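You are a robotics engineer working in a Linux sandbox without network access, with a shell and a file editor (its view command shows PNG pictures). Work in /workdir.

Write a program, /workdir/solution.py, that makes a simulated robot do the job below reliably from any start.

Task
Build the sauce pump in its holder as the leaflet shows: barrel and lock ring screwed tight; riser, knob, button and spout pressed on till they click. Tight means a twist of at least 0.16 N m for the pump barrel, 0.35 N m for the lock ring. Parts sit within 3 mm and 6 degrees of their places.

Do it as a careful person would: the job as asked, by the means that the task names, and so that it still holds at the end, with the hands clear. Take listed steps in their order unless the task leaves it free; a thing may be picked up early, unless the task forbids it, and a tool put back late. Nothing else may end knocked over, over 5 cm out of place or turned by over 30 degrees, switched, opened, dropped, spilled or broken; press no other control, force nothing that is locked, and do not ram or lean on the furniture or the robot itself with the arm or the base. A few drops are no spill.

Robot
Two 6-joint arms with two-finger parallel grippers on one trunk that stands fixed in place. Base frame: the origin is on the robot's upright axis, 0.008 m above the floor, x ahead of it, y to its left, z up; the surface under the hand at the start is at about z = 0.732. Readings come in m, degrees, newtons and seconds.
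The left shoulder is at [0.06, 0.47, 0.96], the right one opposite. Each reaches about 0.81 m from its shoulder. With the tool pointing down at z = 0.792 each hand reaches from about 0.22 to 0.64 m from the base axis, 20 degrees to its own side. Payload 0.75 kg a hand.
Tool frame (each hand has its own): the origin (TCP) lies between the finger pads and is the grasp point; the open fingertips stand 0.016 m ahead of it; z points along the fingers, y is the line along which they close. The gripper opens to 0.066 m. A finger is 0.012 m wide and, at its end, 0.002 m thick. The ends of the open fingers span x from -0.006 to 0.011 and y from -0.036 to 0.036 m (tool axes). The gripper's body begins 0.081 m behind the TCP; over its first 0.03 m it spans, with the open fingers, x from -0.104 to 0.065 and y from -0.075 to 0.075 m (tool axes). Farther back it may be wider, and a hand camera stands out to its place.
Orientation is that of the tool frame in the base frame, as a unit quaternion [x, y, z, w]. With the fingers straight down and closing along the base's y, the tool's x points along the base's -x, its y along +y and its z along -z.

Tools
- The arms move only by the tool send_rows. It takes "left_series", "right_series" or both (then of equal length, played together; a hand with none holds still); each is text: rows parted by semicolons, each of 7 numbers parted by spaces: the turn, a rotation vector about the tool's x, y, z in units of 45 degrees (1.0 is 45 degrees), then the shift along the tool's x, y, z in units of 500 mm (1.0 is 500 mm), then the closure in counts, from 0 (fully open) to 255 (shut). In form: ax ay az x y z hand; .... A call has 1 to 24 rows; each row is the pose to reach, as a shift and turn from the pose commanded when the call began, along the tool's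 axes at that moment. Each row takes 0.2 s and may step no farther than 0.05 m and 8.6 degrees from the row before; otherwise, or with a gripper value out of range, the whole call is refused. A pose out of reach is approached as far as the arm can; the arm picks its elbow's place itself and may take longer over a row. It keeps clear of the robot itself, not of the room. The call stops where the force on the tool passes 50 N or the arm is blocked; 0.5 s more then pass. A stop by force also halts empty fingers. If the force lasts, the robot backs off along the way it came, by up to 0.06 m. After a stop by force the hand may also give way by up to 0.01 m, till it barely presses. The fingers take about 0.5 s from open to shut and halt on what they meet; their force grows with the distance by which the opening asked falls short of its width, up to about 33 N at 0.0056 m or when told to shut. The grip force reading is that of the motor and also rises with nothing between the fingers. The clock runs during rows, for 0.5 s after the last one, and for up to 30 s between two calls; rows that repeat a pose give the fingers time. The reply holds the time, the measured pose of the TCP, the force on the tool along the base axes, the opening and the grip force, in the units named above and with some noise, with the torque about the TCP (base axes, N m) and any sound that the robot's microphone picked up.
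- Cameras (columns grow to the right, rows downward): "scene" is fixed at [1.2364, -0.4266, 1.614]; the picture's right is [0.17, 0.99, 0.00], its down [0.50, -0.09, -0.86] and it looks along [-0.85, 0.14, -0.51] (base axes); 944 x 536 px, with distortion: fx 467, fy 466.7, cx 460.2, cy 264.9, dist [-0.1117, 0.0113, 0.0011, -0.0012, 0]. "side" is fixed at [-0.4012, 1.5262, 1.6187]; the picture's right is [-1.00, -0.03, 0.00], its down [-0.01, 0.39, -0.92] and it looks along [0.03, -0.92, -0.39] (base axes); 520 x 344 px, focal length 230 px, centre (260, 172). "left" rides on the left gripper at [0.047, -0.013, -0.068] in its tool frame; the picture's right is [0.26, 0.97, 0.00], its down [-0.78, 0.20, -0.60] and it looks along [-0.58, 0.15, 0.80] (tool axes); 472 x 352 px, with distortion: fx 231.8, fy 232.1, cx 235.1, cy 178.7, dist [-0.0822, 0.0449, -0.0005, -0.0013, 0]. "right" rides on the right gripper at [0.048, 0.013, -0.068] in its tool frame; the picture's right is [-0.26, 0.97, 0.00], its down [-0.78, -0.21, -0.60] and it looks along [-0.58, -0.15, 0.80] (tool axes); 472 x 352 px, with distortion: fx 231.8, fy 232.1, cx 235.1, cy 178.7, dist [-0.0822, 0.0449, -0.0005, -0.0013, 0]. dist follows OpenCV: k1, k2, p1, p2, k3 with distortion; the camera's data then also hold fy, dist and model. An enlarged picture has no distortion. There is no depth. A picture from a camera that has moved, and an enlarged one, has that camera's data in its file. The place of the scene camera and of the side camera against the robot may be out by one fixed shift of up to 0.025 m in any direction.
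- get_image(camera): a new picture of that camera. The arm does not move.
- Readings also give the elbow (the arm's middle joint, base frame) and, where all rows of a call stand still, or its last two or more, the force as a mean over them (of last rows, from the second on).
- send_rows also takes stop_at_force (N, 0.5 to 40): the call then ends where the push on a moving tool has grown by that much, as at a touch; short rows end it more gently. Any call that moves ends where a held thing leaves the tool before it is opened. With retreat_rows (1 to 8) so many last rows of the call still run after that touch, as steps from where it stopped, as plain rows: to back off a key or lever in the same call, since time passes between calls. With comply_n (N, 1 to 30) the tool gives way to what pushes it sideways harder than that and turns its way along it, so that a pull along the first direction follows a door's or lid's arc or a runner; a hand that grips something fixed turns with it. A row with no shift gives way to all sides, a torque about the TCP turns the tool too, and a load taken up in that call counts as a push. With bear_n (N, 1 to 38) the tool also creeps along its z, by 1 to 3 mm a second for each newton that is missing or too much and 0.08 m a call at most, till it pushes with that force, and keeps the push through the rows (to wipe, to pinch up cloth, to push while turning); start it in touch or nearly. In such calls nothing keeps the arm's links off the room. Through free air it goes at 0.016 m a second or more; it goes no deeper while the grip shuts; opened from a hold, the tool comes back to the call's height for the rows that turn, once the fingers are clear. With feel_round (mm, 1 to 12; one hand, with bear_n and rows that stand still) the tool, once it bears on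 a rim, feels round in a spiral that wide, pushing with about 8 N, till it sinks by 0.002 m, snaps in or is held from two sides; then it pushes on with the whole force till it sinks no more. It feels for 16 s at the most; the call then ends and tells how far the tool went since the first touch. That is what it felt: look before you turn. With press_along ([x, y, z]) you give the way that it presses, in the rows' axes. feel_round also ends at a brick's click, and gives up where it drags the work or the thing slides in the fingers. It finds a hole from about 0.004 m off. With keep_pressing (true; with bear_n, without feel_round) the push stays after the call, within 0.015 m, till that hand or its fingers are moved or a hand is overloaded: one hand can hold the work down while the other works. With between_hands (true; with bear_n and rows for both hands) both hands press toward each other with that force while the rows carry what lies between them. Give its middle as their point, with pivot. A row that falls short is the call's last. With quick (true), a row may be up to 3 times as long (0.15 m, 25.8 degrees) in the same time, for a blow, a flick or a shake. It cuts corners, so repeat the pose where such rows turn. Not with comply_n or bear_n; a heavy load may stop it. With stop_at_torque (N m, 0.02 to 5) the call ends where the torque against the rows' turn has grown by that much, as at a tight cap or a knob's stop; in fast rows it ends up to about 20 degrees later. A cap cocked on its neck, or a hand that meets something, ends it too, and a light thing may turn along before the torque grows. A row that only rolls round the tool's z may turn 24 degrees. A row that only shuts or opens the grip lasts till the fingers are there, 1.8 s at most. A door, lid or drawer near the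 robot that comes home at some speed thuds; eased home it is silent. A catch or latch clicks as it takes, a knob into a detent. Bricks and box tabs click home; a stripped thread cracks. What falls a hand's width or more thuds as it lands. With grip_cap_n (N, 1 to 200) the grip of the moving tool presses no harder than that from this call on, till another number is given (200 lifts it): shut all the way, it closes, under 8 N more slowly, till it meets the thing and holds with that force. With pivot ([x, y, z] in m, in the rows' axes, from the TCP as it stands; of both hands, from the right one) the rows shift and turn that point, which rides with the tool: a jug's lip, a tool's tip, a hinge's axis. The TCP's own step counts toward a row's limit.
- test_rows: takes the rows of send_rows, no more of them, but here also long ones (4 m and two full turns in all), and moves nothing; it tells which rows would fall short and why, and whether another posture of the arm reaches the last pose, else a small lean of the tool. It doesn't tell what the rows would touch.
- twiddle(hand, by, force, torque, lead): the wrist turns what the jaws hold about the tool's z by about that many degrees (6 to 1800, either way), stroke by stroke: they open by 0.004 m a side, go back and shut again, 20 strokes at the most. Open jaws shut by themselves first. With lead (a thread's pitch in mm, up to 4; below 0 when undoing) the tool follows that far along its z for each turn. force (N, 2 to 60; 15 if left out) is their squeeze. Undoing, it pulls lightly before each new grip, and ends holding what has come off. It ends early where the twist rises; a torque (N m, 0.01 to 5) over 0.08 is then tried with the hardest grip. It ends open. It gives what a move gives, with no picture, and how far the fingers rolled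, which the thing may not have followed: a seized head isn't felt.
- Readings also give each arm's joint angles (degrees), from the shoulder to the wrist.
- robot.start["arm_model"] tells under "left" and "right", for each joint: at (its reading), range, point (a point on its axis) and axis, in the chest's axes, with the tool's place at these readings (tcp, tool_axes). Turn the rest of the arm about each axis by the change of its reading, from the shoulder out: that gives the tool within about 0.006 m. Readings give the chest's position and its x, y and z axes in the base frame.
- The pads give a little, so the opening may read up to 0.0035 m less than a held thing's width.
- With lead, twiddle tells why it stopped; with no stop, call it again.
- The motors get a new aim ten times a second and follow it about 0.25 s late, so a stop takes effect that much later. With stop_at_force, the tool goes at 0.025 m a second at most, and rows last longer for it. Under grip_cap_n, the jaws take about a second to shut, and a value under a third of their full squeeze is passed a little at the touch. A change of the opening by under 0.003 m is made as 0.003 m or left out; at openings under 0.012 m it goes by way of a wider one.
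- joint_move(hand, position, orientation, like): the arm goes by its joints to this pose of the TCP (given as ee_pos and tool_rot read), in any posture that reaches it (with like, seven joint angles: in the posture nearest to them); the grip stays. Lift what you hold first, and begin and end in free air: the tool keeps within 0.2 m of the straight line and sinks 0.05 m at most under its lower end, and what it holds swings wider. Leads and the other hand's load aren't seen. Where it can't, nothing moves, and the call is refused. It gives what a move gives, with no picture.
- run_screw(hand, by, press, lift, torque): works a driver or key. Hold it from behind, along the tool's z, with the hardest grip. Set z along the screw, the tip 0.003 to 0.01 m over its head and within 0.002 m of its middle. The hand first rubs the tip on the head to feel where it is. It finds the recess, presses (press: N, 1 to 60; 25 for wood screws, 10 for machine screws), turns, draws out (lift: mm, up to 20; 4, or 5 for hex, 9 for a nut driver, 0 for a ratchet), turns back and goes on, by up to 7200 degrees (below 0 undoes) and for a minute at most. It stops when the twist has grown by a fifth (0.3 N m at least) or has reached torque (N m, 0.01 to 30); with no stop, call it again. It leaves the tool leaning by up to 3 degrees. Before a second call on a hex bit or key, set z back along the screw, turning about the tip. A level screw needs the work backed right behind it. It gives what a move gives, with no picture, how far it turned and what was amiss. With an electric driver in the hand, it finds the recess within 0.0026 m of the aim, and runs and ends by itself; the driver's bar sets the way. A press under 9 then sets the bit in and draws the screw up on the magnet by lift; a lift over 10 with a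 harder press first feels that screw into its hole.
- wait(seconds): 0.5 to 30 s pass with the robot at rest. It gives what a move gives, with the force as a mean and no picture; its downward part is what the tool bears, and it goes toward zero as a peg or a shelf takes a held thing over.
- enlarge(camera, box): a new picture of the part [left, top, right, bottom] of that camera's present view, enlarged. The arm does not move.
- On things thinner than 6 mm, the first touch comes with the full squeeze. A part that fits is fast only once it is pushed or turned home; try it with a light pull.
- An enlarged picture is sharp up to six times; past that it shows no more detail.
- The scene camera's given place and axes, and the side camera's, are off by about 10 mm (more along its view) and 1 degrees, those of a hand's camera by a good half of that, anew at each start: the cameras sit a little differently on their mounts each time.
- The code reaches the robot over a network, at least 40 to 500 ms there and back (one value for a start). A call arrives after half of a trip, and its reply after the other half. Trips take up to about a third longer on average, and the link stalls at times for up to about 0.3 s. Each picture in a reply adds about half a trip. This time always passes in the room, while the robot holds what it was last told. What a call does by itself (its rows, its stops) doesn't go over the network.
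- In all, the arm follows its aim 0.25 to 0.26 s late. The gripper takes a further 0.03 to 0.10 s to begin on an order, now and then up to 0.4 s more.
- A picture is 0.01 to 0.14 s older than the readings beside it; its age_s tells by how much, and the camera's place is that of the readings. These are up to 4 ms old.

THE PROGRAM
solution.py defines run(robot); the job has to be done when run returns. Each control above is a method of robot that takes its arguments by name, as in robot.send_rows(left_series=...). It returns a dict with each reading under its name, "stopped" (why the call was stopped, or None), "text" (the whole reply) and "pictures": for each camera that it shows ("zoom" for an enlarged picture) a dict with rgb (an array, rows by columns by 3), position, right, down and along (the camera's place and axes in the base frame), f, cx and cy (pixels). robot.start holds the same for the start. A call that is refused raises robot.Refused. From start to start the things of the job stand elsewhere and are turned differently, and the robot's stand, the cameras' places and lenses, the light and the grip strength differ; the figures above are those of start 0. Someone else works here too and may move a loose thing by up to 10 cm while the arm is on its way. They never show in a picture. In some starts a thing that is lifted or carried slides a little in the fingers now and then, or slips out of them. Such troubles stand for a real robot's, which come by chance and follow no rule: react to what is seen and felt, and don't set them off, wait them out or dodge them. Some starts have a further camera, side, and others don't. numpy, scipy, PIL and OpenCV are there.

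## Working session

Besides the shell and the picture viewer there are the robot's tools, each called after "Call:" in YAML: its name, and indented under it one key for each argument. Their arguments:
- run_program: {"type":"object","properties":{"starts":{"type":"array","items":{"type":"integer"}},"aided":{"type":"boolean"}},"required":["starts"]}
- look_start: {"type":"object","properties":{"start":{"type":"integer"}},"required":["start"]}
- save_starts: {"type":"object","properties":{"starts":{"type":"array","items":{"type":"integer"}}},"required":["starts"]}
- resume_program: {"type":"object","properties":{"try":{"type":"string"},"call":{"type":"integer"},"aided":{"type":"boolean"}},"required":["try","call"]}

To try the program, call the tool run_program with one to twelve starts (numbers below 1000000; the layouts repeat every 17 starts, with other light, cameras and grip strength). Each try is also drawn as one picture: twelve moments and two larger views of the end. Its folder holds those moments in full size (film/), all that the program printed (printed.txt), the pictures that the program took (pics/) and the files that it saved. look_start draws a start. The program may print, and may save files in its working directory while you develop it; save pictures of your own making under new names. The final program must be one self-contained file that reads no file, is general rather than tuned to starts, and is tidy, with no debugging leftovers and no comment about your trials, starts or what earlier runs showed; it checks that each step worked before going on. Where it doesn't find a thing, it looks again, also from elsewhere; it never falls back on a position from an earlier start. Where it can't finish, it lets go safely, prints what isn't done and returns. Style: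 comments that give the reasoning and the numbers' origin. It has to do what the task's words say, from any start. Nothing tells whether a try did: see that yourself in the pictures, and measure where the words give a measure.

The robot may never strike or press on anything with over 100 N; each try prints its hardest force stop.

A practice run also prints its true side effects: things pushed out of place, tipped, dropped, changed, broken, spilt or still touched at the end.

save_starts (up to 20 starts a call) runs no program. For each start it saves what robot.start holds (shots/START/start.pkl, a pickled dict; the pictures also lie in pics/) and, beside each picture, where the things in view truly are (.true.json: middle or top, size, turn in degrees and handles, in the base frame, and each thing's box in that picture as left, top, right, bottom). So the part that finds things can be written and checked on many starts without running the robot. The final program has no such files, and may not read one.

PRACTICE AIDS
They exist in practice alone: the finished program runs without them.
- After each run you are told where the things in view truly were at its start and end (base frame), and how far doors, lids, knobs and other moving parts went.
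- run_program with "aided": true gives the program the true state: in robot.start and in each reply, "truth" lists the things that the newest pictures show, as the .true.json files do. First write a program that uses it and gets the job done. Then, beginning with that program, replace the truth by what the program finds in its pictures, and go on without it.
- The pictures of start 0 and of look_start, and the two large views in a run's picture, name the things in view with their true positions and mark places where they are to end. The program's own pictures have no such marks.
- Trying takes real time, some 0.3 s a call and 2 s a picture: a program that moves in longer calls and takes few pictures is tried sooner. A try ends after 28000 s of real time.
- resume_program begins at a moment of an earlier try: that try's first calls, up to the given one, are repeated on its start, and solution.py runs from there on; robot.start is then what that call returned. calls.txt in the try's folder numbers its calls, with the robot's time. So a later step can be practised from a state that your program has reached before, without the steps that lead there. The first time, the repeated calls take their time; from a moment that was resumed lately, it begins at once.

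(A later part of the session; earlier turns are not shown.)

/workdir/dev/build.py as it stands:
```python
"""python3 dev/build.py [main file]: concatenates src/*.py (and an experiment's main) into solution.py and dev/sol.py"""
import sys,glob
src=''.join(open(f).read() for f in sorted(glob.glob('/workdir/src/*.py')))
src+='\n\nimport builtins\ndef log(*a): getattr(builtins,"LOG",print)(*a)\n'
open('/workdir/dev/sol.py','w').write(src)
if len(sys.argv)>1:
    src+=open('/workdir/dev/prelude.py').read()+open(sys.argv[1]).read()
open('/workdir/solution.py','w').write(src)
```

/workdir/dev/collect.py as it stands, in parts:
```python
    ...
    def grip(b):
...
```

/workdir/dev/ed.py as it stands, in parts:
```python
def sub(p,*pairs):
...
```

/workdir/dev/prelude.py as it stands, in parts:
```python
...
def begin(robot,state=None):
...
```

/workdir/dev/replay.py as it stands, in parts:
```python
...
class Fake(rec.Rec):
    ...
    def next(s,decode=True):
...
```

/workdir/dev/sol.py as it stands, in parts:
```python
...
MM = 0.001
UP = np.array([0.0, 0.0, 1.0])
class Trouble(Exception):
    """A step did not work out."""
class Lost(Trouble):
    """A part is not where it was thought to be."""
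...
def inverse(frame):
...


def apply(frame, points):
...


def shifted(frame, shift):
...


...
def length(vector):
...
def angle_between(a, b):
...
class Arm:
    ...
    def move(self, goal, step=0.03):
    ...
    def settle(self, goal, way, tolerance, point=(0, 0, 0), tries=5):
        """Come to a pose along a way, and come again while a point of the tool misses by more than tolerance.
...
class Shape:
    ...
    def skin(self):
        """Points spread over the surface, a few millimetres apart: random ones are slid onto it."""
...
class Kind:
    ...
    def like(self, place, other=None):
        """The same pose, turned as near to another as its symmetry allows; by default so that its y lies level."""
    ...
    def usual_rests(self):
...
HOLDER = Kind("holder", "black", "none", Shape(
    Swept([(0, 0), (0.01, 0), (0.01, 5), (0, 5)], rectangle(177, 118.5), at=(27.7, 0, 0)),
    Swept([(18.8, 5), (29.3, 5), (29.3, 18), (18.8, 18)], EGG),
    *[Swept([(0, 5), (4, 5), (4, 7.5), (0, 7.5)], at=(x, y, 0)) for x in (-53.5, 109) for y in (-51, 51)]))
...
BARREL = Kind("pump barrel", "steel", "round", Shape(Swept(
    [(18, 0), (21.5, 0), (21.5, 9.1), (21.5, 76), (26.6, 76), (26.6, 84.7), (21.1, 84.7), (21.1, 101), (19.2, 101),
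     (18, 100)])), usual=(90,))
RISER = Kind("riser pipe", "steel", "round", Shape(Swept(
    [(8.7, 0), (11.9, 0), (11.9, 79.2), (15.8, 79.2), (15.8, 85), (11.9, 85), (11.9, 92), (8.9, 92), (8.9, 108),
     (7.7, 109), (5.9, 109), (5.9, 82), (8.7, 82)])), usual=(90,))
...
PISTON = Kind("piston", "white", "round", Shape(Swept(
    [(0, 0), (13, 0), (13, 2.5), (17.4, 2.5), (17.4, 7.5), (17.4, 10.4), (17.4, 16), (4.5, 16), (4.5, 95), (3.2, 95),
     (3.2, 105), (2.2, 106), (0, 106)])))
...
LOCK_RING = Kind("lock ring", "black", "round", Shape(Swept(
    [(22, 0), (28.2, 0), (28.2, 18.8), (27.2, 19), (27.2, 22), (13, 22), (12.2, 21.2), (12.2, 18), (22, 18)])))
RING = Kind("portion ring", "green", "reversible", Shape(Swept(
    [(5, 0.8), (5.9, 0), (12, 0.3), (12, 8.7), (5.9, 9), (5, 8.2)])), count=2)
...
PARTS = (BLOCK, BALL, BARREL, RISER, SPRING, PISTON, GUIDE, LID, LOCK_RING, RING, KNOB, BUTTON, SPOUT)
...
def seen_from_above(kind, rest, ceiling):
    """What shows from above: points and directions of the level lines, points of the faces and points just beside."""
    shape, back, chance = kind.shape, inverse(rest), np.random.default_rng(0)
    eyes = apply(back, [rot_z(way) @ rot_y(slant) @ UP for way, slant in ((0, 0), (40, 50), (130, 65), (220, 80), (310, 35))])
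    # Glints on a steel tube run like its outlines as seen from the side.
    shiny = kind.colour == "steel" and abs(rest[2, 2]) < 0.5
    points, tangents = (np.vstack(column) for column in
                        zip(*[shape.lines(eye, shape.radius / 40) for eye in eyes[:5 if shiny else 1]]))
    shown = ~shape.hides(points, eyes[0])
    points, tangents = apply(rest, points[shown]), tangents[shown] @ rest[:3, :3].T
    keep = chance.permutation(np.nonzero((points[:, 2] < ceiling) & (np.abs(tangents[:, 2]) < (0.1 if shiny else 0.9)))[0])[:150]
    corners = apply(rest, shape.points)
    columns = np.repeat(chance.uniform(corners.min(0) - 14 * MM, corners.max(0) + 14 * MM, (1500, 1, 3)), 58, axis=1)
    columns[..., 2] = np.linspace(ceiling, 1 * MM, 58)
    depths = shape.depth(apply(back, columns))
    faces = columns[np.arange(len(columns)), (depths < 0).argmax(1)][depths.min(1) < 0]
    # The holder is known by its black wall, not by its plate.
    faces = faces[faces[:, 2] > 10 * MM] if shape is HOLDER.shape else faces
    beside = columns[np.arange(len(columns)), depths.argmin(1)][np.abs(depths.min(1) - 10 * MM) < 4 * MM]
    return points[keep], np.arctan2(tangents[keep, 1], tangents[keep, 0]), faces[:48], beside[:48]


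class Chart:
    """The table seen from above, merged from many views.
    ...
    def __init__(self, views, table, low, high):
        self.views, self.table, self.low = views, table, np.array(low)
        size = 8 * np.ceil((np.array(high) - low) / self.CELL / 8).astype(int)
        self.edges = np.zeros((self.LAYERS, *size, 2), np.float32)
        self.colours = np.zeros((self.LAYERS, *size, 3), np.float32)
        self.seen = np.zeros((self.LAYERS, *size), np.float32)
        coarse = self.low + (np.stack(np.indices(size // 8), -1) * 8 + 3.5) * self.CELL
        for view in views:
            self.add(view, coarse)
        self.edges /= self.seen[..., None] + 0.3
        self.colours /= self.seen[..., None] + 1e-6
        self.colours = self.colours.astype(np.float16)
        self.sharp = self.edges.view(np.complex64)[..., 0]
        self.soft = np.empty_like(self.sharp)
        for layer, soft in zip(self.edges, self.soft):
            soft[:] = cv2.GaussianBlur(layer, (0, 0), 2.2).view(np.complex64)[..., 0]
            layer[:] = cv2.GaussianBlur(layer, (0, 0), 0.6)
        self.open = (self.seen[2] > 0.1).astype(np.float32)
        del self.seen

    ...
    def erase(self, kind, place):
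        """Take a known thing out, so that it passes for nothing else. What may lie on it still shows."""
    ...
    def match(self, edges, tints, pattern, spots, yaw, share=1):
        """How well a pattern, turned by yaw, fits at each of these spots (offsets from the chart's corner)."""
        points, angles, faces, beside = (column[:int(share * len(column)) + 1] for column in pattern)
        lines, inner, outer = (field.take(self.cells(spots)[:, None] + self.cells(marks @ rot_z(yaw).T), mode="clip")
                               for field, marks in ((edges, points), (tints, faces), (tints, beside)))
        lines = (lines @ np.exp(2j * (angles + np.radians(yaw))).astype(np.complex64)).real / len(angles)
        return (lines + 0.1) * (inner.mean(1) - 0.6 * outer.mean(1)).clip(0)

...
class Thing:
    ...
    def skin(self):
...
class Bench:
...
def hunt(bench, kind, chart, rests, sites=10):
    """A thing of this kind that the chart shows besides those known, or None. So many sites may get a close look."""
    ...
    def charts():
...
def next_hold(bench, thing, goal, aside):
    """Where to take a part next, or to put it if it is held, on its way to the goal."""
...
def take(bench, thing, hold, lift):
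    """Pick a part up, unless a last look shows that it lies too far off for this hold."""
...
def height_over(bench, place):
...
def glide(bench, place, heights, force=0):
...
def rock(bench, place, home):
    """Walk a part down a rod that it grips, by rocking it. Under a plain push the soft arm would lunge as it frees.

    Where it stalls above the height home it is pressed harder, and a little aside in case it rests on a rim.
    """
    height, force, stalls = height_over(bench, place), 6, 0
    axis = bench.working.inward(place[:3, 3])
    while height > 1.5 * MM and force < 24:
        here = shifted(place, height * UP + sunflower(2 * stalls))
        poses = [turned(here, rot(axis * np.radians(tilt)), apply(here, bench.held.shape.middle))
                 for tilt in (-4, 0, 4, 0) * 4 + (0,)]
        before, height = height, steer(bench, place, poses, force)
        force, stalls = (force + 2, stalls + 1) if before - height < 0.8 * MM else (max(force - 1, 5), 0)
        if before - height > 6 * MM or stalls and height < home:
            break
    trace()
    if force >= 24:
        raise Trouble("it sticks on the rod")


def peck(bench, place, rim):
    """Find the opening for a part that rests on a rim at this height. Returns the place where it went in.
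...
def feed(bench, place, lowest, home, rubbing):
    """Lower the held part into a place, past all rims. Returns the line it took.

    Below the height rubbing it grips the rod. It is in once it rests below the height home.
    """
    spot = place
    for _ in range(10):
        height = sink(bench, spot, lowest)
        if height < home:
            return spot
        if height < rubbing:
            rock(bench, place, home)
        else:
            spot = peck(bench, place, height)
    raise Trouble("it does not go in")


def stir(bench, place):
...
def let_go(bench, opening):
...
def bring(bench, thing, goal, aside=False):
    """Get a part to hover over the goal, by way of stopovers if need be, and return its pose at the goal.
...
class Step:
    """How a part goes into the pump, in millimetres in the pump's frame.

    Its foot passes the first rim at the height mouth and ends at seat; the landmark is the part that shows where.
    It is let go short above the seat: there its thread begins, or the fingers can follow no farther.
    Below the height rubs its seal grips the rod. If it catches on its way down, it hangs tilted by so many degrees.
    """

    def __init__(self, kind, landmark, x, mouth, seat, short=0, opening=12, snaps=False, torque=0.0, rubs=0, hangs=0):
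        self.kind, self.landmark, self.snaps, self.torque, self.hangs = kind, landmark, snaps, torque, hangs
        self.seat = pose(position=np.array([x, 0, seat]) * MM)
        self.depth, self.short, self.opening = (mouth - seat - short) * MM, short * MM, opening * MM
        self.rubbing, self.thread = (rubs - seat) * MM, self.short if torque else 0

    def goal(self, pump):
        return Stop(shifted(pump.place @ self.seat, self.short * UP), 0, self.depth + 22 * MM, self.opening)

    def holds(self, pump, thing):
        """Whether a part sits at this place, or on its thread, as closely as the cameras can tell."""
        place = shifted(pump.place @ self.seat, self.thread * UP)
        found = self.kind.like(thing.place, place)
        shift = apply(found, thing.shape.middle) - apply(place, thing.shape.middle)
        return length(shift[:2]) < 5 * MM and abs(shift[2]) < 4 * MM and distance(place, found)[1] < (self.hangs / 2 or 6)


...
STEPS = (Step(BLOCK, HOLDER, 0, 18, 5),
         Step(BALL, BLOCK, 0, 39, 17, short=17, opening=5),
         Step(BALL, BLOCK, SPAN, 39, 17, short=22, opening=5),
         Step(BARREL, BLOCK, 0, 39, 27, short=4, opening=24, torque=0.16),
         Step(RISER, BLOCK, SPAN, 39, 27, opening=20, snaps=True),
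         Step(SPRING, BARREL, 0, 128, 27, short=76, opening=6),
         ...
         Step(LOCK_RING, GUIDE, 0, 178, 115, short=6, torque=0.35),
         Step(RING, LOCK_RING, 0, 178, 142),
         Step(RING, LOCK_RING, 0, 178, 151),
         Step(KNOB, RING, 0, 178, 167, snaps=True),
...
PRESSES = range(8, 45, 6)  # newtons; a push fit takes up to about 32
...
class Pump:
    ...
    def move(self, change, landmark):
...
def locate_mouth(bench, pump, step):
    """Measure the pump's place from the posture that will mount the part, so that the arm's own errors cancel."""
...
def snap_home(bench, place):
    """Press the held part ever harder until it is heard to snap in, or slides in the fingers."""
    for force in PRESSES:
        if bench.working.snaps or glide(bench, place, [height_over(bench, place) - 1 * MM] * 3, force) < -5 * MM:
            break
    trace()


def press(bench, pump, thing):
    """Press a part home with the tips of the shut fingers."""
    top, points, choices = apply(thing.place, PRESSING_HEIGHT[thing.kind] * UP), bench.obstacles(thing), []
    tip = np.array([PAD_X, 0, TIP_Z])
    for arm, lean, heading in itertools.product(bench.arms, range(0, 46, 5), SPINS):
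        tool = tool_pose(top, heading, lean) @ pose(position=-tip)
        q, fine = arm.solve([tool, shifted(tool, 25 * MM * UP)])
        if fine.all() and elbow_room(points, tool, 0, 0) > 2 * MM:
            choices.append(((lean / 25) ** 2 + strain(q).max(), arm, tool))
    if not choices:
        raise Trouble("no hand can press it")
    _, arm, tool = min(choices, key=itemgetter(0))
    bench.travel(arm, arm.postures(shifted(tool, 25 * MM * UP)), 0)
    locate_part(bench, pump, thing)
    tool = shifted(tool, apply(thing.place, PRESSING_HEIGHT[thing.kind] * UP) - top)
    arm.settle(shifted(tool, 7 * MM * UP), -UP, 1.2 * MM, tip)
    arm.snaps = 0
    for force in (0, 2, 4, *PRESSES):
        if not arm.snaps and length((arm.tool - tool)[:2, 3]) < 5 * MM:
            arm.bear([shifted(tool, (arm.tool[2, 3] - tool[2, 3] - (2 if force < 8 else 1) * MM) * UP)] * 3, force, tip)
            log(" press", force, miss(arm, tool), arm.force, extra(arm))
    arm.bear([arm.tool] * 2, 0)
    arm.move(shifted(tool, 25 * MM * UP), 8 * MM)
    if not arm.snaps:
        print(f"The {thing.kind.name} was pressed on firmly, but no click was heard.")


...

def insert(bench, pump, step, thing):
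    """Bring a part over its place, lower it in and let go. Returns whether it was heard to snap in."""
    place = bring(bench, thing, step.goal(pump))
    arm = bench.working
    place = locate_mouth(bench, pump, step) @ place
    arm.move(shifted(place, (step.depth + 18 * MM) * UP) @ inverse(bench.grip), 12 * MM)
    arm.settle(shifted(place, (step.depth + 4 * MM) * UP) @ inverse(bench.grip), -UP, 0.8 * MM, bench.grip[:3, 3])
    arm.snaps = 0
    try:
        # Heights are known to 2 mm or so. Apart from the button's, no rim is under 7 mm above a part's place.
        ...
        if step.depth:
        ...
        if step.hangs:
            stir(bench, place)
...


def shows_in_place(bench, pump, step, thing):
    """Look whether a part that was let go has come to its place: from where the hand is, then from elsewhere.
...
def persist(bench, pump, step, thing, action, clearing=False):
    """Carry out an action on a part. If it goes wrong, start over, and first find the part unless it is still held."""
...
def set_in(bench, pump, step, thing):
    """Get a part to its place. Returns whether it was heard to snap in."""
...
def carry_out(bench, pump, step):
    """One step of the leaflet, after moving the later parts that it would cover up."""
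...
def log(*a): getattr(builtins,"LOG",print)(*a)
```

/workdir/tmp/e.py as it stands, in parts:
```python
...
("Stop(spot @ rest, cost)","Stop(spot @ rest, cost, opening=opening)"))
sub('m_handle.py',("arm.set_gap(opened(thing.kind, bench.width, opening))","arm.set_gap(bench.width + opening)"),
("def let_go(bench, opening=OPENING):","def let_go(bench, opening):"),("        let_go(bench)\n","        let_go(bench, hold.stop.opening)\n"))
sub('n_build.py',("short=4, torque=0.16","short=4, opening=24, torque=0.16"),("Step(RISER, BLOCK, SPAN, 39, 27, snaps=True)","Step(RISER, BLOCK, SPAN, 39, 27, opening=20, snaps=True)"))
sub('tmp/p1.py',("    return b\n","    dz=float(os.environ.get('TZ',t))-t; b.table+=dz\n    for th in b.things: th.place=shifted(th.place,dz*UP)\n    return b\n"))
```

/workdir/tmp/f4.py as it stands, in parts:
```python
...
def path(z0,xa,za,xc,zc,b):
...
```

```bash
cd /workdir && cat src/j_bench.py src/k_search.py
```

```text
# ---------------------------------------------------------------- moving about and looking

SAFE = 20 * MM  # kept from all things on the way; the arm cuts corners by up to 15 mm
FLOOR = 40 * MM  # a further height kept on the way: together they clear a lying barrel that someone has moved


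class Thing:
    def __init__(self, kind, place):
        self.kind, self.shape, self.place, self.views = kind, kind.shape, kind.like(place), []

    @property
    def middle(self):
        return apply(self.place, self.shape.middle)

    @property
    def skin(self):
        return apply(self.place, self.shape.skin)


def strain(q):
    """A cost for postures near the joints' limits, where the arm is least exact and has no room to correct."""
    _, shoulder, elbow, forearm, wrist, roll = np.moveaxis(np.abs(np.degrees(q)), -1, 0)
    excess = [(shoulder - 65) / 4, (50 - elbow) / 18, (forearm - 60) / 35, (35 - wrist) / 15, (wrist - 103) / 14,
              (roll - 150) / 18]
    return (np.maximum(excess, 0) ** 2).sum(0)


def hand_clearance(points, gap):
    """Least distances of the fingers and of the gripper's body from points in tool axes."""
    folded = np.stack([points[..., 0], np.abs(points[..., 1]) - gap / 2, points[..., 2]], -1)
    return FINGERS[1].depth(folded).min(-1, initial=1), HAND_BODY.depth(points).min(-1, initial=1)


class Bench:
    """The arms and what is known to lie on the table. One arm works at a time while the other is parked."""

    def __init__(self, robot):
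        self.arms = [Arm(robot, "left"), Arm(robot, "right")]
        self.table, self.things, self.ghosts, self.shunned = 0.738, [], [], []
        self.edges = self.neutral = self.working = None
        self.held = self.grip = self.width = self.origin = None

    def margin(self, points):
        """How far points lie within the table's edges."""
        return -(points[..., :2] @ self.edges[:, :2].T + self.edges[:, 2]).max(-1)

    def obstacles(self, *but):
        """Points on the things known, and on the ghosts of those that may still be where they were lost."""
        skins = [thing.skin for thing in self.things + self.ghosts if thing not in (self.held, *but)]
        return np.vstack([np.zeros((0, 3)), *skins])

    def hiders(self, *but):
        return [(thing.shape, thing.place) for thing in self.things if thing not in but]

    def clearance(self, arm, q, points, gap=None):
        """The least distances of an arm and its load from these points and from the level floor above the table."""
        tool, joints, _ = arm.chain(q)
        local, gap = apply(inverse(tool), points), arm.gap if gap is None else gap
        local = local[np.linalg.norm(local + [0, 0, 0.06], axis=1) < 0.26]
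        corners = np.vstack([finger_corners(gap), HAND_BODY.points])
        forearm = joints[3] - joints[2]
        high = points[points[:, 2] > joints[3, 2] - 0.1] - joints[2]
        high -= np.outer(np.clip(high @ forearm / FOREARM ** 2, 0, 1), forearm)
        gaps = [*hand_clearance(local, gap), np.linalg.norm(high, axis=1).min(initial=1) - 45 * MM]
        if self.held and arm is self.working:
            shape = self.held.shape
            corners = np.vstack([corners, apply(self.grip, shape.skin)])
            local = apply(inverse(self.grip), local)
            gaps.append(shape.depth(local[np.linalg.norm(local - shape.middle, axis=1) < shape.radius + SAFE]).min(initial=1))
        return np.array([min(gaps), (corners @ tool[2, :3]).min() + tool[2, 3] - self.table - FLOOR])

    def climb(self, arm, q, back, height):
        """Postures from q back along the fingers, then up to a height; toward the shoulder if the reach needs it."""
        path = [q]
        for by in np.arange(0.025, back + 0.01, 0.025):
            posture, fine = arm.solve(drawn_back(arm.forward(q), by))
            if not fine:
                break
            path.append(posture)
        for _ in range(20):
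            tool = arm.forward(path[-1])
            rise, inward = min(self.table + height - tool[2, 3], 0.03), arm.inward(tool[:3, 3])
            if rise < 3 * MM:
                break
            choices, fine = arm.solve([shifted(tool, rise * UP + pull * inward) for pull in np.arange(0, 0.05, 0.005)])
            fine &= np.abs(choices - path[-1]).max(1) < 0.5
            path.append(choices[fine.argmax()] if fine.any() else path[-1] - [0, rise / 0.5, 0, 0, 0, 0])
        return path

    def travel(self, arm, goal, gap=None):
        """Go to a posture by the lowest way that is free. The fingers take a new gap once they have climbed clear."""
        if self.working not in (None, arm):
            self.travel(self.working, PARKED)
        self.working, points = arm, self.obstacles()
        ends = [(q, width, self.clearance(arm, q, points, width) - 3 * MM, arm.forward(q)[:3, 3])
                for q, width in ((arm.q, None), (goal, gap))]

        @cache
        def lack(q, width):
            # Near its ends the way may be as tight as they are.
            needed = np.min([room + np.array([0.25, 0.5]) * length(arm.forward(q)[:3, 3] - end)
                             for _, _, room, end in ends], axis=0).clip(max=SAFE)
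            return max(*(needed - self.clearance(arm, q, points, width)) / needed.clip(4 * MM), 0)

        def rated(path, width):
            clear = all(arm.clear_of_body(arm.forward(q)) for q in path[1:])
            return max(0.5 * (not clear), *(lack(tuple(q), width) for q in path)), path

        best = (0.7, None, None)
        for height in (0, 0.08, 0.11, 0.14, 0.18, 0.22, 0.27, 0.33, 0.4):
            up, down = (min((rated(self.climb(arm, q, back, height), width) for back in (0, 0.05, 0.1)), key=itemgetter(0))
                        for q, width, _, _ in ends)
            across = rated([up[1][-1], *arm.arc(up[1][-1], down[1][-1], 0.03)], gap)
            best = min(best, (max(up[0], across[0], down[0]), up[1][1:], across[1][1:] + down[1][-2::-1]), key=itemgetter(0))
            if best[0] == 0:
                break
        if best[0]: log(" travel lack", round(best[0], 2))
        _, up, rest = best
        if rest is None:
            raise Trouble("there is no free way for the arm")
        if gap is not None:
            if up:
                arm.follow(up)
            arm.want_gap(gap)
        arm.follow(rest if gap is not None else up + rest)

    def shown(self, arm, q, thing, marks):
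        """The share of these points on a thing that an arm's camera would see past the other things and its fingers."""
        view = View(arm.lens, arm, arm.as_read(q))
        hiders = view.hiders + self.hiders(thing, self.held) + ([(self.held.shape, view.tool @ self.grip)] if self.held else [])
        hidden = [shape.hides(apply(inverse(place), marks), apply(inverse(place), view.eye)) for shape, place in hiders]
        return (view.contains(view.project(marks), 8) & ~np.any(hidden, axis=0)).mean()

    def viewpoint(self, arms, thing, slant):
        """An arm and a posture from which a thing shows at about this slant, from a side not seen yet."""
        middle, points, choices = thing.middle, self.obstacles(), []
        back = max(2.6 * thing.shape.radius - 0.1, 0)
        # Where the thing is to stand in tool axes: ahead of the fingers, or on the side that the camera faces.
        stances = np.array([(0.005, 0, 0.1), (0.005, 0, 0.15), (-0.05, 0, 0.08), (-0.1, 0, 0.06), (-0.08, 0, 0.15)])
        stances += back * unit(stances - [0.047, 0, -0.068])
        for arm in arms:
            outward = bearing(middle - arm.shoulder)
            turns = [tool_pose((0, 0, 0), outward + side, lean, roll - side) for roll in range(-150, 151, 30)
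                     for side, lean in ((0, 0), (0, 20), (0, 40), (0, 55), (60, 30), (-60, 30), (180, 20))]
            tools = np.array([shifted(turn, middle - turn[:3, :3] @ stance) for turn in turns for stance in stances])
            q, fine = arm.solve(tools)
            sights = (tools @ arm.mount)[:, :3, 3] - middle
            cost = (strain(q) + np.abs(q - arm.q).max(1) / 3 + 1.5 * (arm is not self.working)
                    + 15 * np.linalg.norm(sights, axis=1) + np.abs(np.degrees(np.arccos(unit(sights)[:, 2])) - slant) / 10)
            for view in thing.views[-3:]:
                cost += 5 * np.exp(7 * (unit(sights) @ unit(view.eye - middle) - 1))
            choices += [(cost[k], arm, q[k]) for k in np.nonzero(fine)[0]]
        best, marks = (np.inf, None, None), thing.skin[::len(thing.skin) // 20 + 1]
        for cost, arm, q in sorted(choices, key=itemgetter(0)):
            if cost >= best[0]:
                break
            if self.clearance(arm, q, points).min() > SAFE:
                best = min(best, (cost + 6 * (1 - self.shown(arm, q, thing, marks)), arm, q), key=itemgetter(0))
        if best[1] is None:
            raise Trouble(f"no camera gets a view of the {thing.kind.name}")
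        return best[1:]

    def snap(self, arm, thing, margin=8 * MM):
        """A close-up of a thing from where the arm stands."""
        around = margin * np.vstack([np.eye(3), -np.eye(3)])
        thing.views.append(arm.close_up((thing.skin[::5, None] + around).reshape(-1, 3)))

    def look(self, thing, slant, margin=8 * MM):
        arm, q = self.viewpoint([self.working] if self.held else self.arms, thing, slant)
        self.travel(arm, q)
        self.snap(arm, thing, margin)

    def measure(self, thing, spread, count=2, others=()):
        """Fit a thing to its newest close-ups, also from other poses. Returns the share of its lines that were met."""
        places = [*thing.kind.lookalikes(thing.place), *others]
        place, share = match(thing.kind, places, thing.views[-count:], spread, self.hiders(thing))
        thing.place = thing.kind.like(place, thing.place)
        if thing.kind is BALL:
            # Balls glint with 0.45 or more, other round things with 0.3 at the most.
            share *= ramp(np.mean([glint(view, thing.middle) for view in thing.views[-count:]]), 0.15, 0.4)
        return share


# ---------------------------------------------------------------- taking stock

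TABLE_AREA = (0.18, -0.75), (0.86, 0.72)  # all that the arms reach
# Close-ups meet 40 to 75 % of a thing's lines where it is, and a quarter at the most where it is not.
FOUND = 0.3


def sunk(bench, kind, place, *but):
    """How deep a thing would be in the table or in the things known."""
    points = apply(place, kind.shape.skin[::3])
    depths = [shape.depth(apply(inverse(its_place), points)).min() for shape, its_place in bench.hiders(*but)
              if length(apply(its_place, shape.middle) - points.mean(0)) < shape.radius + kind.shape.radius]
    return -min([points[:, 2].min() - bench.table, *depths])


def suspects(bench, kind, chart, rests, carrier):
    """Rated poses where a thing of this kind may lie, on a carrier or (with None) anywhere."""
    outline_of_carrier = carrier and cKDTree(carrier.skin[:, :2])

    def allowed(points):
        return outline_of_carrier.query(points[:, :2])[0] < 10 * MM if carrier else bench.margin(points) > -0.05

    guesses = chart.guesses(kind, rests, allowed, bench.neutral, 8)
    if kind is BALL and not carrier:
        guesses = guesses[:4] + chart.sparkles(bench.neutral, allowed)
    rated = []
    for score, place in guesses:
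        # The leaflet stands behind the work, so that the robot can read it.
        if score < 0.4 * guesses[0][0] and kind is not BALL or kind is LEAFLET and min(place[0, 0], place[0, 3]) < 0.6:
            continue
        views = carrier and carrier.views or chart.best_views(apply(place, kind.shape.middle))
        # What lies on a carrier may lean on its rim.
        spread = (4, 4, 4, 6, 6, 6) if carrier else (4, 4, 2, 2, 2, 6) if kind in PARTS else (4, 4, 1, 0.3, 0.3, 3)
        place, share = fit(kind.shape, place, views, spread, hiders=[(carrier.shape, carrier.place)] if carrier else [])
        rating = (share + 0.5 * score) * ramp(sunk(bench, kind, place), 12 * MM, 5 * MM)
        if kind is BALL and views:
            rating *= 0.25 + 0.75 * ramp(np.mean([glint(view, apply(place, kind.shape.middle)) for view in views]), 0.05, 0.3)
        rated.append((rating, place))
    return rated


def examine(bench, kind, places):
    """Take two close-ups where these poses lie. Returns how well the best of them proves true, and that thing."""
    def merit(place, share):
        # The table's height is known to 2 mm, and the shapes overlap by up to 1 mm where they touch.
        overlap = sunk(bench, kind, place) - 1 * MM - 2 * MM * (apply(place, kind.shape.points)[:, 2].min() < bench.table)
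        return share * ramp(overlap, min(8 * MM, 0.4 * kind.shape.radius), 0)

    thing = Thing(kind, places[0])
    try:
        for slant in (15, 40):
            bench.look(thing, slant, 15 * MM)
    except Trouble:
        log("unseen", kind.name, thing.middle.round(3), extra(bench.working))
        return 0, None
    if kind.symmetry != "ball" and abs(thing.place[2, 2]) < 0.7:
        # A lying thing is easily taken end for end, and may have rolled.
        places += [turned(thing.place, rot_z(180), thing.middle), *kind.rolls(places[0])[1:]]
    fits = [match(kind, [place], thing.views, (5, 5, 3, 4, 4, 6), bench.hiders()) for place in places]
    place, share = max(fits, key=lambda entry: merit(*entry))
    if kind in PARTS and kind is not BALL and 0.5 * FOUND < share < 1.5 * FOUND:
        # It may lean, or rest on another face.
        foot = np.r_[apply(place, kind.shape.middle)[:2], thing.skin[:, 2].min()]
        places = [turned(place, rot(turn), thing.middle) for turn in np.radians(20) * np.vstack([np.eye(3), -np.eye(3)])]
        places += [pose(rot_z(yaw), foot) @ rest for rest in kind.rests for yaw in kind.headings(rest, 24)]
        fits += [match(kind, [place], thing.views, (5, 5, 3, 8, 8, 10), bench.hiders()) for place in places]
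    thing.place = kind.like(max(fits, key=lambda entry: merit(*entry))[0])
    share = bench.measure(thing, (1.5, 1.5, 1.5, 2, 2, 2))
    log("examined", kind.name, thing.middle.round(3), round(share, 2), round(sunk(bench, kind, thing.place) / MM, 1), round(merit(thing.place, share), 2))
    known = any(other.kind is kind and length(other.middle - thing.middle) < 6 * MM for other in bench.things)
    return merit(thing.place, share) * (not known), thing


def hunt(bench, kind, chart, rests, sites=10):
    """A thing of this kind that the chart shows besides those known, or None. So many sites may get a close look."""
    rated = suspects(bench, kind, chart, rests, None)
    rating, place = max(rated, key=itemgetter(0), default=(0, None))
    if kind in (LEAFLET, DISH):
        # At the chart's far rim little more than the leaflet's foot shows.
        return Thing(kind, place) if rating > (0.55 if kind is DISH else 0.2) else None
    if rating > 0.7 and kind not in (HOLDER, BOARD, BALL):
        return Thing(kind, place)
    for carrier in bench.things:
        if carrier.kind in CARRIERS and kind not in (HOLDER, BOARD) and (rating < 0.45 or kind is BALL):
            rated += suspects(bench, kind, chart, rests, carrier)
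    places = [place for rating, place in sorted(rated, key=itemgetter(0), reverse=True) if rating > 0.15]
    best = (FOUND, None)
    for count in range(sites):
        # A middling fit counts only if the next few sites do no better.
        if not places or best[1] and best[0] > FOUND + 0.15 - 0.04 * count:
            break
        site = [length(apply(place, kind.shape.middle) - apply(places[0], kind.shape.middle)) < 0.6 * kind.shape.radius + 4 * MM
                for place in places]
        best = max(best, examine(bench, kind, [place for place, here in zip(places, site) if here][:5]), key=itemgetter(0))
        places = [place for place, here in zip(places, site) if not here]
    return best[1]


def sweep(bench):
    """Pictures of the whole table."""
    views = []
    for arm in bench.arms:
        for q in SURVEY:
            bench.travel(arm, q)
            views.append(arm.picture())
    return views


def take_stock(bench):
    """Calibrate, then find the things; the plainest first, so that they no longer pass for the harder ones."""
    for arm in bench.arms:
        arm.follow(arm.arc(arm.q, PARKED))
    views = sweep(bench)
    bench.table, veins = calibrate(bench.arms, views, bench.table)
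    bench.edges = ConvexHull(veins).equations
    log("calibrated", round(bench.table, 4), len(veins))
    chart = Chart(views, bench.table, *TABLE_AREA)
    # The tall things come before any that need a close look, which brings the hand low.
    for kind in (LID, LEAFLET, PISTON, DISH, BLOCK, HOLDER, BOARD, GUIDE, BUTTON, RING, LOCK_RING, KNOB, SPRING,
                 BARREL, RISER, SPOUT, BALL):
        for _ in range(kind.count):
            thing = hunt(bench, kind, chart, kind.usual_rests())
            log("stock", kind.name, thing and thing.middle.round(3))
            if thing:
                bench.things.append(thing)
                chart.erase(kind, thing.place)
                if kind is LID:
                    bench.neutral = chart.cast_of(kind, thing.place)
        dishes = [thing.place for thing in bench.things if thing.kind is DISH]
        if kind is DISH and dishes:
            nearest = max(dishes, key=lambda place: place[1, 3])
            bench.things.append(Thing(RECIPE_CORNER, nearest @ pose(rot_z(180 * (nearest[0, 0] < 0)))))


def chart_around(bench, points, level):
    """A chart of a level within 16 cm of the way between two points, from new pictures."""
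    low, high, views = np.min(points, axis=0)[:2], np.max(points, axis=0)[:2], []
    along = np.linspace(*points, int(length(high - low) / 0.12) + 1)[:, :2]
    for x, y in [*(along[-1] + 0.07 * np.array([(1, 1), (1, -1), (-1, -1), (-1, 1)])), *along[::-1]]:
        try:
            arm, q = bench.viewpoint(bench.arms, Thing(LID, pose(position=[x, y, level])), 10)
            bench.travel(arm, q)
        except Trouble:
            continue
        views.append(arm.picture())
    return Chart(views, level, low - 0.16, high + 0.16)


def find_again(bench, kind, *points):
    """Look for a thing that is missing, however it lies: between the two points where it got lost, then everywhere."""
    def charts():
        if points:
            yield chart_around(bench, points, bench.table), 4
        for lid in bench.things:
            if lid.kind is LID and lid.place[2, 3] > bench.table + Chart.CEILING:
                yield chart_around(bench, [lid.middle] * 2, lid.place[2, 3]), 3
        yield Chart(sweep(bench), bench.table, *TABLE_AREA), 10

    for chart, sites in charts():
        for other in bench.things:
            if np.abs(other.skin[:, 2] - chart.table - Chart.CEILING / 2).min() < Chart.CEILING / 2:
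                chart.erase(other.kind, other.place)
        for rests in (kind.usual_rests(), kind.rests)[:1 + (len(kind.rests) > 1)]:
            thing = hunt(bench, kind, chart, rests, sites)
            if thing:
                return thing
    raise Trouble(f"the {kind.name} is nowhere to be seen")
```

```bash
cd /workdir && grep -h "TROUBLE" runs/04[1-6]*/log.txt | sed 's/^\[[0-9]*\] TROUBLE //; s/ \[.*//' | sort | uniq -c | sort -rn; grep -B4 "no longer there" runs/04[1-6]*/log.txt | grep -v "settle\|plan " | cut -c1-200 | head -60
```

```text
     33 it does not go in
     23 it is no longer there
     22 it slipped out of the fingers
     18 the arm met something
     13 the hands find no way to bring the valve block there
     10 the valve block does not show where it should
      8 the fingers missed it
      7 it does not show at its place
      6 the lock ring does not show where it should
      6 the hand does not get there
      3 there is no free way for the arm
      3 the portion ring does not show where it should
      3 the hands find no way to bring the valve ball there
      2 the hands find no way to bring the riser pipe there
      1 it does not get tight
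      1 it does not come down to the table
runs/041_start37/log.txt-[346] STEP 4 riser pipe
runs/041_start37/log.txt-[346] hold left lean 5 [ 0.29 -0.06  0.85] pick [ 66.  49.  53.   3.  74. 140.]
runs/041_start37/log.txt-[348]  hover 0.13 [-2.94 -6.4   0.2 ] [ 0.15 -0.97  0.  ]
runs/041_start37/log.txt:[348] TROUBLE it is no longer there [([0.131, -0.132, 0.597], -95.0, 65, [0.554, 0.641])] 
--
runs/041_start38/log.txt-[338] STEP 4 riser pipe
runs/041_start38/log.txt-[338] hold right lean 15 [0.27 0.02 0.84] pick [67. 33. 86. -3. 47.  9.]
runs/041_start38/log.txt-[343]  hover 0.03 [ 7.   -6.29  0.15] [0.38 0.62 0.  ]
runs/041_start38/log.txt:[343] TROUBLE it is no longer there [([0.153, 0.06, 0.06], -174.0, 87, [0.038, 0.082])] 
--
runs/042_start35/log.txt-[996] STEP 13 colour button
runs/042_start35/log.txt-[996] hold right lean 31 [ 0.28 -0.21  0.77] pick [  33.   24.  130.   58.   36. -130.]
runs/042_start35/log.txt-[998]  hover 0.06 [ 8.44  3.24 -0.12] [0.03 0.01 0.  ]
runs/042_start35/log.txt:[998] TROUBLE it is no longer there [([0.3, -0.136, 0.754], -164.0, 0, [0.746, 0.761])] 
--
runs/042_start37/log.txt-[716] STEP 9 lock ring
runs/042_start37/log.txt-[716] hold left lean 4 [0.28 0.26 0.76] pick [  41.   21.  128.    6.   34. -139.]
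runs/042_start37/log.txt-[718]  hover 0.03 [ 7.16 -8.    0.55] [-0.11 -0.09 -0.  ]
runs/042_start37/log.txt:[718] TROUBLE it is no longer there [([0.336, 0.305, 0.751], -123.0, 0, [0.74, 0.762])] 
--
runs/042_start37/log.txt-[982] STEP 14 spout
runs/042_start37/log.txt-[982] hold left lean 0 [0.37 0.39 0.76] pick [  14.   21.  127.   -0.   32. -106.]
runs/042_start37/log.txt-[984]  hover 0.2 [ 3.53  5.6  -0.11] [-0.7  -0.05 -7.84]
runs/042_start37/log.txt:[984] TROUBLE it is no longer there [([0.376, 0.374, 0.757], -104.0, 0, [0.74, 0.773])] 
--
runs/044_start40/log.txt-[237]  hover 0.37 [3.43 7.81 0.97] [0. 0. 0.]
runs/044_start40/log.txt-[237] hold right lean 40 [ 0.45 -0.17  0.76] pick [  27.   38.  108.   81.   29. -120.]
runs/044_start40/log.txt-[240]  hover 0.27 [-8.57  3.64  0.82] [0. 0. 0.]
runs/044_start40/log.txt:[240] TROUBLE it is no longer there [([0.457, -0.183, 0.765], -81.0, 63, [0.751, 0.778]), ([0.522, -0.183, 0.776], -1.0, 45, [0.763, 0.788])] 
--
runs/044_start40/log.txt-[565] found [ 0.47 -0.18  0.75] []
runs/044_start40/log.txt-[565] hold right lean 0 [ 0.47 -0.18  0.76] pick [35. 44. 81.  0. 55. 65.]
runs/044_start40/log.txt-[567]  hover 0.0 [0. 0. 0.] [0. 0. 0.]
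runs/044_start40/log.txt:[567] TROUBLE it is no longer there [] 
--
runs/044_start41/log.txt-[378] examined valve ball [ 0.51 -0.3   0.74] 0.39 3.6 0.31
runs/044_start41/log.txt-[378] hold right lean 10 [ 0.5  -0.3   0.75] pick [ 23.  38.  96. -10.  39.  46.]
runs/044_start41/log.txt-[381]  hover 0.25 [3.47 2.28 0.23] [0. 0. 0.]
runs/044_start41/log.txt:[381] TROUBLE it is no longer there [([0.369, -0.04, 0.742], -123.0, 0, [0.734, 0.75]), ([0.493, 0.066, 0.759], -69.0, 63, [0.746, 0.772])] 
--
runs/044_start44/log.txt-[469] STEP 7 rod guide
runs/044_start44/log.txt-[469] hold right lean 10 [0.26 0.09 0.77] pick [ 68.  59.  50.   9.  65. -57.]
runs/044_start44/log.txt-[472]  hover 0.05 [8.01 0.24 0.22] [ 0.14 -0.14  0.  ]
runs/044_start44/log.txt:[472] TROUBLE it is no longer there [([0.273, 0.03, 0.747], -173.0, 0, [0.735, 0.759])] 
--
runs/044_start44/log.txt-[859] STEP 14 spout
runs/044_start44/log.txt-[859] hold left lean 23 [0.38 0.09 0.76] pick [42. 52. 68. 21. 72. 76.]
runs/044_start44/log.txt-[863]  hover 0.25 [-2.08 -3.72  1.77] [-1.75  1.71  2.67]
runs/044_start44/log.txt:[863] TROUBLE it is no longer there [([0.382, 0.11, 0.745], 102.0, 90, [0.725, 0.764])] 
--
runs/044_start45/log.txt-[471] ASIDE pump knob
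runs/044_start45/log.txt-[471] hold right lean 21 [ 0.64 -0.15  0.76] pick [29. 67. 38.  0. 54. -1.]
runs/044_start45/log.txt-[475]  hover 0.02 [-1.9   0.33  0.01] [ 0.03  0.01 -0.  ]
runs/044_start45/log.txt:[475] TROUBLE it is no longer there [([0.611, -0.209, 0.744], 113.0, 0, [0.732, 0.755])] 
--
runs/044_start46/log.txt-[339] found [ 0.27 -0.24  0.75] [([0.326, -0.406, 0.749], 46.0, 0, [0.741, 0.757]), ([0.5, 0.007, 0.766], -159.0, 10, [0.756, 0.775])]
runs/044_start46/log.txt-[339] hold right lean 20 [ 0.27 -0.24  0.76] pick [  38.   26.  121.   22.   47. -144.]
runs/044_start46/log.txt-[342]  hover 0.1 [ 0.56 11.39  0.67] [0. 0. 0.]
runs/044_start46/log.txt:[342] TROUBLE it is no longer there [([0.326, -0.406, 0.749], 46.0, 0, [0.741, 0.757]), ([0.5, 0.007, 0.766], -159.0, 10, [0.756, 0.775])] 
--
```

```bash
cd /workdir && cat dev/ed.py; cat dev/faults.py; sed -n 1,75p src/f_parts.py
```

```text
def sub(p,*pairs):
    p='/workdir/src/'+p if '/' not in p else '/workdir/'+p; s=open(p).read()
    for a,b in pairs:
        if isinstance(a,tuple): i=s.index(a[0]); j=s.index(a[1],i) if a[1] else len(s); s=s[:i]+b+s[j:]
        else: assert a in s,(p,a); s=s.replace(a,b)
    open(p,'w').write(s)
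# development only: deliberate mishaps, to practise the recovery. Each run takes the next line of tmp/faults.txt.
import os
def arm_faults():
    global hover,stir,locate_mouth
    lines=open('/workdir/tmp/faults.txt').read().split('\n'); F=[]
    for n,line in enumerate(lines):
        try: os.mkdir(f'/workdir/tmp/fault_taken/{n}')
        except OSError: continue
        F=line.split(); break
    log('FAULTS',F); h0,s0,m0=hover,stir,locate_mouth; rng=np.random.default_rng(n)
    def hover(b,place,height):
        name=[f for f in F if globals().get(f) is b.held.kind]
        if name:
            F.remove(name[0]); real=REC._r; a=b.working
            class Once:
                def send_rows(s,**kw):
                    REC._r=real; (key,text),=kw.items(); rows=text.split(';'); rows=rows[:max(int(len(rows)*rng.uniform(.3,.95)),2)]
                    c=int(255*(1-min((a.gap+.014)/.066,1))); rows[-2:]=[r.rsplit(' ',1)[0]+f' {c}' for r in rows[-2:]]
                    r=dict(real.send_rows(**{key:';'.join(rows)})); r['stopped']='(staged) the held thing left the tool'; return r
            REC._r=Once()
        return h0(b,place,height)
    def stir(b,place):
        if 'nostir' in F: F.remove('nostir')
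        else: s0(b,place)
    def locate_mouth(b,pump,step):
        c=m0(b,pump,step); y=[f for f in F if f.startswith('yaw')]
        if y and step.kind is LID: F.remove(y[0]); c=turned(c,rot_z(float(y[0][3:])),pump.place[:3,3])
        return c


# ---------------------------------------------------------------- the parts
# Measured in close-ups. Each part's frame is at its foot, z up as it sits in the pump. The pump's own frame is the
# holder's: on the table under the barrel, x toward the riser.

SPAN = 66  # from the barrel's axis to the riser's
EGG = ((0, 0, 10), (SPAN, 0, 0))


def bore(radius, top, *floors, x=0):
    """A round cavity, open above; floors are (radius, height) from the deepest up."""
    steps = [corner for (r, z), (_, above) in zip(floors, floors[1:]) for corner in ((r, z), (r, above))]
    return Swept([(0, floors[0][1]), *steps, floors[-1], (radius, top), (radius, top + 2), (0, top + 2)], at=(x, 0, 0))


Bulk = namedtuple("Bulk", "centre mass")


class Kind:
    """A kind of thing. symmetry is "none", "round", "reversible" (round, with like ends) or "ball"."""

    def __init__(self, name, colour, symmetry, shape, usual=(0,), count=1):
        self.name, self.colour, self.symmetry, self.shape = name, colour, symmetry, shape
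        self.usual, self.count = usual, count

    def apart(self, a, b):
        """How far the thing moves between two poses, leaving out turns that do not show."""
        arm = self.shape.radius * (self.symmetry != "ball")
        marks = self.shape.middle + arm * np.array([[0, 0, 1], [0, 0, -1], [self.symmetry == "none", 0, 0]])
        return np.linalg.norm(apply(a, marks) - apply(b, marks), axis=1).max()

    def like(self, place, other=None):
        """The same pose, turned as near to another as its symmetry allows; by default so that its y lies level."""
        if self.symmetry == "none":
            return place
        axis = place[:3, 2]
        if other is None:
            axis = UP if self.symmetry == "ball" else -axis if self.symmetry == "reversible" and axis[2] < 0 else axis
            rotation = rot_z(bearing(axis)) @ rot_y(angle_between(axis, UP))
        elif self.symmetry == "ball":
            rotation = other[:3, :3]
        else:
            rotation = Rotation.align_vectors(axis, other[:3, 2])[0].as_matrix() @ other[:3, :3]
        return pose(rotation, apply(place, self.shape.middle) - rotation @ self.shape.middle)

    def headings(self, rest, step):
        """Turns about the upright, so many degrees apart, that make a difference to it in this rest."""
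        return np.arange(0, 360, step if self.symmetry == "none" or abs(rest[2, 2]) < 0.99 else 360)

    def rolls(self, place, most=36):
        """A pose and, for the spout, those rolled aside: its thin tube has too few lines to draw a fit round."""
        return [place @ pose(rot_z(roll)) for roll in sorted(range(-most, most + 1, 12), key=abs) if self is SPOUT or not roll]

    def lookalikes(self, place):
        """A pose and those that are easily taken for it: rolled, or end for end."""
        flipped = place @ turned(np.eye(4), rot([np.pi, 0, 0]), self.shape.middle)
        return self.rolls(place, 180) + [flipped] * (self in PARTS and self.symmetry in ("none", "round"))

    def usual_rests(self):
        return [rest for rest in self.rests if any(abs(angle_between(rest[:3, 2], UP) - tilt) < 6 for tilt in self.usual)]

    @cached_property
    def bulk(self):
        """Its centre of mass and its mass in kg, if it is of steel or of plastic."""
        low, high = self.shape.points.min(0), self.shape.points.max(0)
        cloud = np.random.default_rng(0).uniform(low, high, (20000, 3))
        inside = self.shape.depth(cloud) < 0
        return Bulk(cloud[inside].mean(0), inside.mean() * np.prod(high - low) * (7900 if self.colour == "steel" else 1300))

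    def leanings(self, rest):
        """Poses on the edge of its foot from which it safely falls back into this rest."""
        def tipped(heading, tilt):
            place = turned(rest, rot_z(heading) @ rot_y(tilt) @ rot_z(-heading), apply(rest, self.bulk.centre))
            return shifted(place, -apply(place, self.shape.points)[:, 2].min() * UP)
```

```bash
cd /workdir && export OMP_NUM_THREADS=1 && rm -rf tmp/src_047 && cp -r src tmp/src_047 && cat > tmp/ed1.py <<'E'
import sys; sys.path.insert(0,'/workdir/dev')
from ed import sub
sub('i_find.py',
 (".real / len(angles)",".real / max(len(angles), 1)"),
 ("keep = chance.permutation(np.nonzero((points[:, 2] < ceiling) & (np.abs(tangents[:, 2]) < (0.1 if shiny else 0.9)))[0])[:150]",
  "level = np.abs(tangents[:, 2]) < (0.1 if shiny else 0.9)\n    keep = chance.permutation(np.nonzero(level & (points[:, 2] > -2 * MM) & (points[:, 2] < ceiling))[0])[:150]"),
 ("self.views, self.table, self.low = views, table, np.array(low)","self.views, self.table, self.low, self.high = views, table, np.array(low), high"))
sub('k_search.py',
 (("    for chart, sites in charts():","    raise Trouble(f\"the {kind.name} is nowhere"),'''    def search(chart, sites, *choices):
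        for other in bench.things:
            if np.abs(other.skin[:, 2] - chart.table - Chart.CEILING / 2).min() < Chart.CEILING / 2:
                chart.erase(other.kind, other.place)
        return next(filter(None, (hunt(bench, kind, chart, rests, sites) for rests in choices)), None)

    # Of a long part that stands, only the top shows from above. That takes a chart of a higher level.
    higher = Chart.CEILING + 2 * Chart.LAYER
    standing = [shifted(rest, -higher * UP) for rest in kind.rests if apply(rest, kind.shape.points)[:, 2].max() > 1.4 * higher]
    for chart, sites in charts():
        thing = (standing and search(Chart(chart.views, chart.table + higher, chart.low, chart.high), 2, standing)
                 or search(chart, sites, *(kind.usual_rests(), kind.rests)[:len(kind.rests)]))
        if thing:
            return thing
'''))
sub('m_handle.py',
 ("if before - height > 6 * MM or stalls and height < home:","if before - height > 6 * MM or stalls > 1 and height < home:"),
 ('''        if height < home:
            return spot
        if height < rubbing:
            rock(bench, place, home)
        else:
            spot = peck(bench, place, height)
''','''        if height < rubbing:
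            rock(bench, place, home)
        if height < home:
            return spot
        if height >= rubbing:
            spot = peck(bench, place, height)
'''))
sub('n_build.py',
 ("Step(RING, LOCK_RING, 0, 178, 142)","Step(RING, LOCK_RING, 0, 178, 142, rubs=163)"),
 ("Step(RING, LOCK_RING, 0, 178, 151)","Step(RING, LOCK_RING, 0, 178, 151, rubs=163)"),
 ("Below the height rubs its seal grips the rod.","Below the height rubs it may grip the rod."),
 ('''    for force in PRESSES:
        if bench.working.snaps or glide(bench, place, [height_over(bench, place) - 1 * MM] * 3, force) < -5 * MM:
''','''    lowest = min(height_over(bench, place) - 4 * MM, -2.5 * MM)
    for force in PRESSES:
        if bench.working.snaps or glide(bench, place, [height_over(bench, place) - 1 * MM] * 3, force) < lowest:
'''),
 (("def insert(bench, pump, step, thing):","    arm.snaps = 0\n    try:"),'''def line_up(bench, pump, step, thing):
    """Get a part to hang just above its mouth. Returns its pose at its place."""
    goal = step.goal(pump)
    off = thing.middle - apply(goal.place, thing.shape.middle)
    if not bench.held and length(off[:2]) < 5 * MM and -5 * MM < off[2] < step.rubbing:
        # It sticks on the rod. If it were lifted, the piston would come along.
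        take(bench, thing, next_hold(bench, thing, goal, False), 0)
        if bench.held:
            return shifted(thing.kind.like(goal.place, thing.place), (thing.place - goal.place)[:3, 3] * [1, 1, 0])
    place = bring(bench, thing, goal)
    arm, place = bench.working, locate_mouth(bench, pump, step) @ place
    arm.move(shifted(place, (step.depth + 18 * MM) * UP) @ inverse(bench.grip), 12 * MM)
    arm.settle(shifted(place, (step.depth + 4 * MM) * UP) @ inverse(bench.grip), -UP, 0.8 * MM, bench.grip[:3, 3])
    return place


def insert(bench, pump, step, thing):
    """Lower a part into its place and let go. Returns whether it was heard to snap in."""
    place = line_up(bench, pump, step, thing)
    arm = bench.working
'''))
E
python3 tmp/ed1.py && python3 dev/build.py && cd dev && python3 -c "
from sol import *
for k in PARTS+(HOLDER,) if isinstance(PARTS,tuple) else PARTS+[HOLDER]: print(k.name,[(round(angle_between(r[:3,2],UP)),round(apply(r,k.shape.points)[:,2].max()/MM)) for r in k.rests])
for k in (BARREL,RISER,PISTON):
  for r in k.rests:
    if apply(r,k.shape.points)[:,2].max()>.09: print(k.name,[len(c) for c in seen_from_above(k,shifted(r,-.064*UP),Chart.CEILING)])
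"
```

```text
valve block [(0, 34), (90, 56), (90, 56), (180, 34), (51, 65), (133, 64)]
valve ball [(0, 16)]
pump barrel [(0, 101), (86, 54), (180, 101)]
riser pipe [(0, 109), (87, 32)]
return spring [(0, 42), (90, 33)]
piston [(0, 106), (99, 36)]
rod guide [(0, 24), (69, 40), (136, 36), (180, 24)]
pump lid [(0, 14)]
lock ring [(0, 22), (90, 56), (180, 22)]
portion ring [(0, 9), (90, 24)]
pump knob [(0, 23), (56, 39), (180, 23)]
colour button [(0, 15), (90, 26), (180, 15)]
spout [(0, 32), (42, 39), (90, 27), (90, 27), (135, 39), (135, 39), (179, 32)]
holder [(0, 18)]
pump barrel [150, 150, 48, 48]
pump barrel [150, 150, 48, 48]
riser pipe [150, 150, 48, 48]
piston [62, 62, 21, 48]
```

```bash
cd /workdir && cat > tmp/e1.py <<'E'
import traceback
def run(robot):
    b=begin(robot,'046_start61/at760.pkl'); a=b.working; step=STEPS[10]; thing=b.held; n=[]
    def act(*args):
        if not n:
            n.append(1); let_go(b,step.opening); log('shows',shows_in_place(b,b.pump,step,thing)); raise Lost('staged')
        return set_in(*args)
    try:
        persist(b,b.pump,step,thing,act); thing.place=b.pump.place@step.seat; b.pump.parts.append(thing)
        carry_out(b,b.pump,STEPS[11])
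    except Exception: log(traceback.format_exc())
E
python3 dev/build.py tmp/e1.py
```

```text
(no output)
```

Call:
resume_program:
  try: "046_start61"
  call: 760
  aided: true

```text
start 61: the program ran to its end; ended at 1693 s after 57 calls; force stops 0; side effects: none; picture: runs/049_start61/film.png
truly, at the start (base frame, m): valve block middle [0.307, -0.087, 0.752], turned 78.0 degrees; valve ball middle [0.362, -0.47, 0.743], turned -161.0 degrees; valve ball middle [0.585, -0.464, 0.751], turned 149.0 degrees; return spring middle [0.379, 0.043, 0.757], turned -23.0 degrees; piston middle [0.451, 0.066, 0.788], turned -131.0 degrees; rod guide middle [0.263, 0.087, 0.747], turned -172.0 degrees; pump lid middle [0.381, -0.355, 0.742], turned 79.0 degrees; portion ring middle [0.329, -0.59, 0.739], turned -146.0 degrees; portion ring middle [0.559, -0.638, 0.739], turned -152.0 degrees; pump barrel middle [0.373, 0.227, 0.76], turned -160.0 degrees; riser pipe middle [0.432, -0.079, 0.751], turned -17.0 degrees; lock ring middle [0.579, -0.022, 0.746], turned -62.0 degrees; pump knob middle [0.77, -0.475, 0.746], turned 119.0 degrees; colour button middle [0.358, -0.517, 0.742], turned 115.0 degrees; spout middle [0.572, -0.185, 0.745], turned 126.0 degrees; drying board middle [0.552, -0.472, 0.746], turned -91.0 degrees
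truly, at the end (base frame, m): valve block middle [0.46, -0.177, 0.757], turned -90.0 degrees; piston middle [0.46, -0.148, 0.86], turned 114.0 degrees; rod guide middle [0.46, -0.148, 0.865], turned -4.0 degrees; pump lid middle [0.46, -0.17, 0.854], turned -91.0 degrees; portion ring middle [0.46, -0.149, 0.881], turned -41.0 degrees; portion ring middle [0.46, -0.149, 0.89], turned 2.0 degrees; riser pipe middle [0.46, -0.215, 0.816], turned -28.0 degrees; lock ring middle [0.46, -0.149, 0.861], turned -106.0 degrees; pump knob middle [0.77, -0.475, 0.746], turned 119.0 degrees; spout middle [0.29, -0.096, 0.745], turned -161.0 degrees; pump leaflet middle [0.775, -0.109, 0.867], turned -84.0 degrees; drying board middle [0.553, -0.472, 0.746], turned -91.0 degrees
portion ring: staged
```

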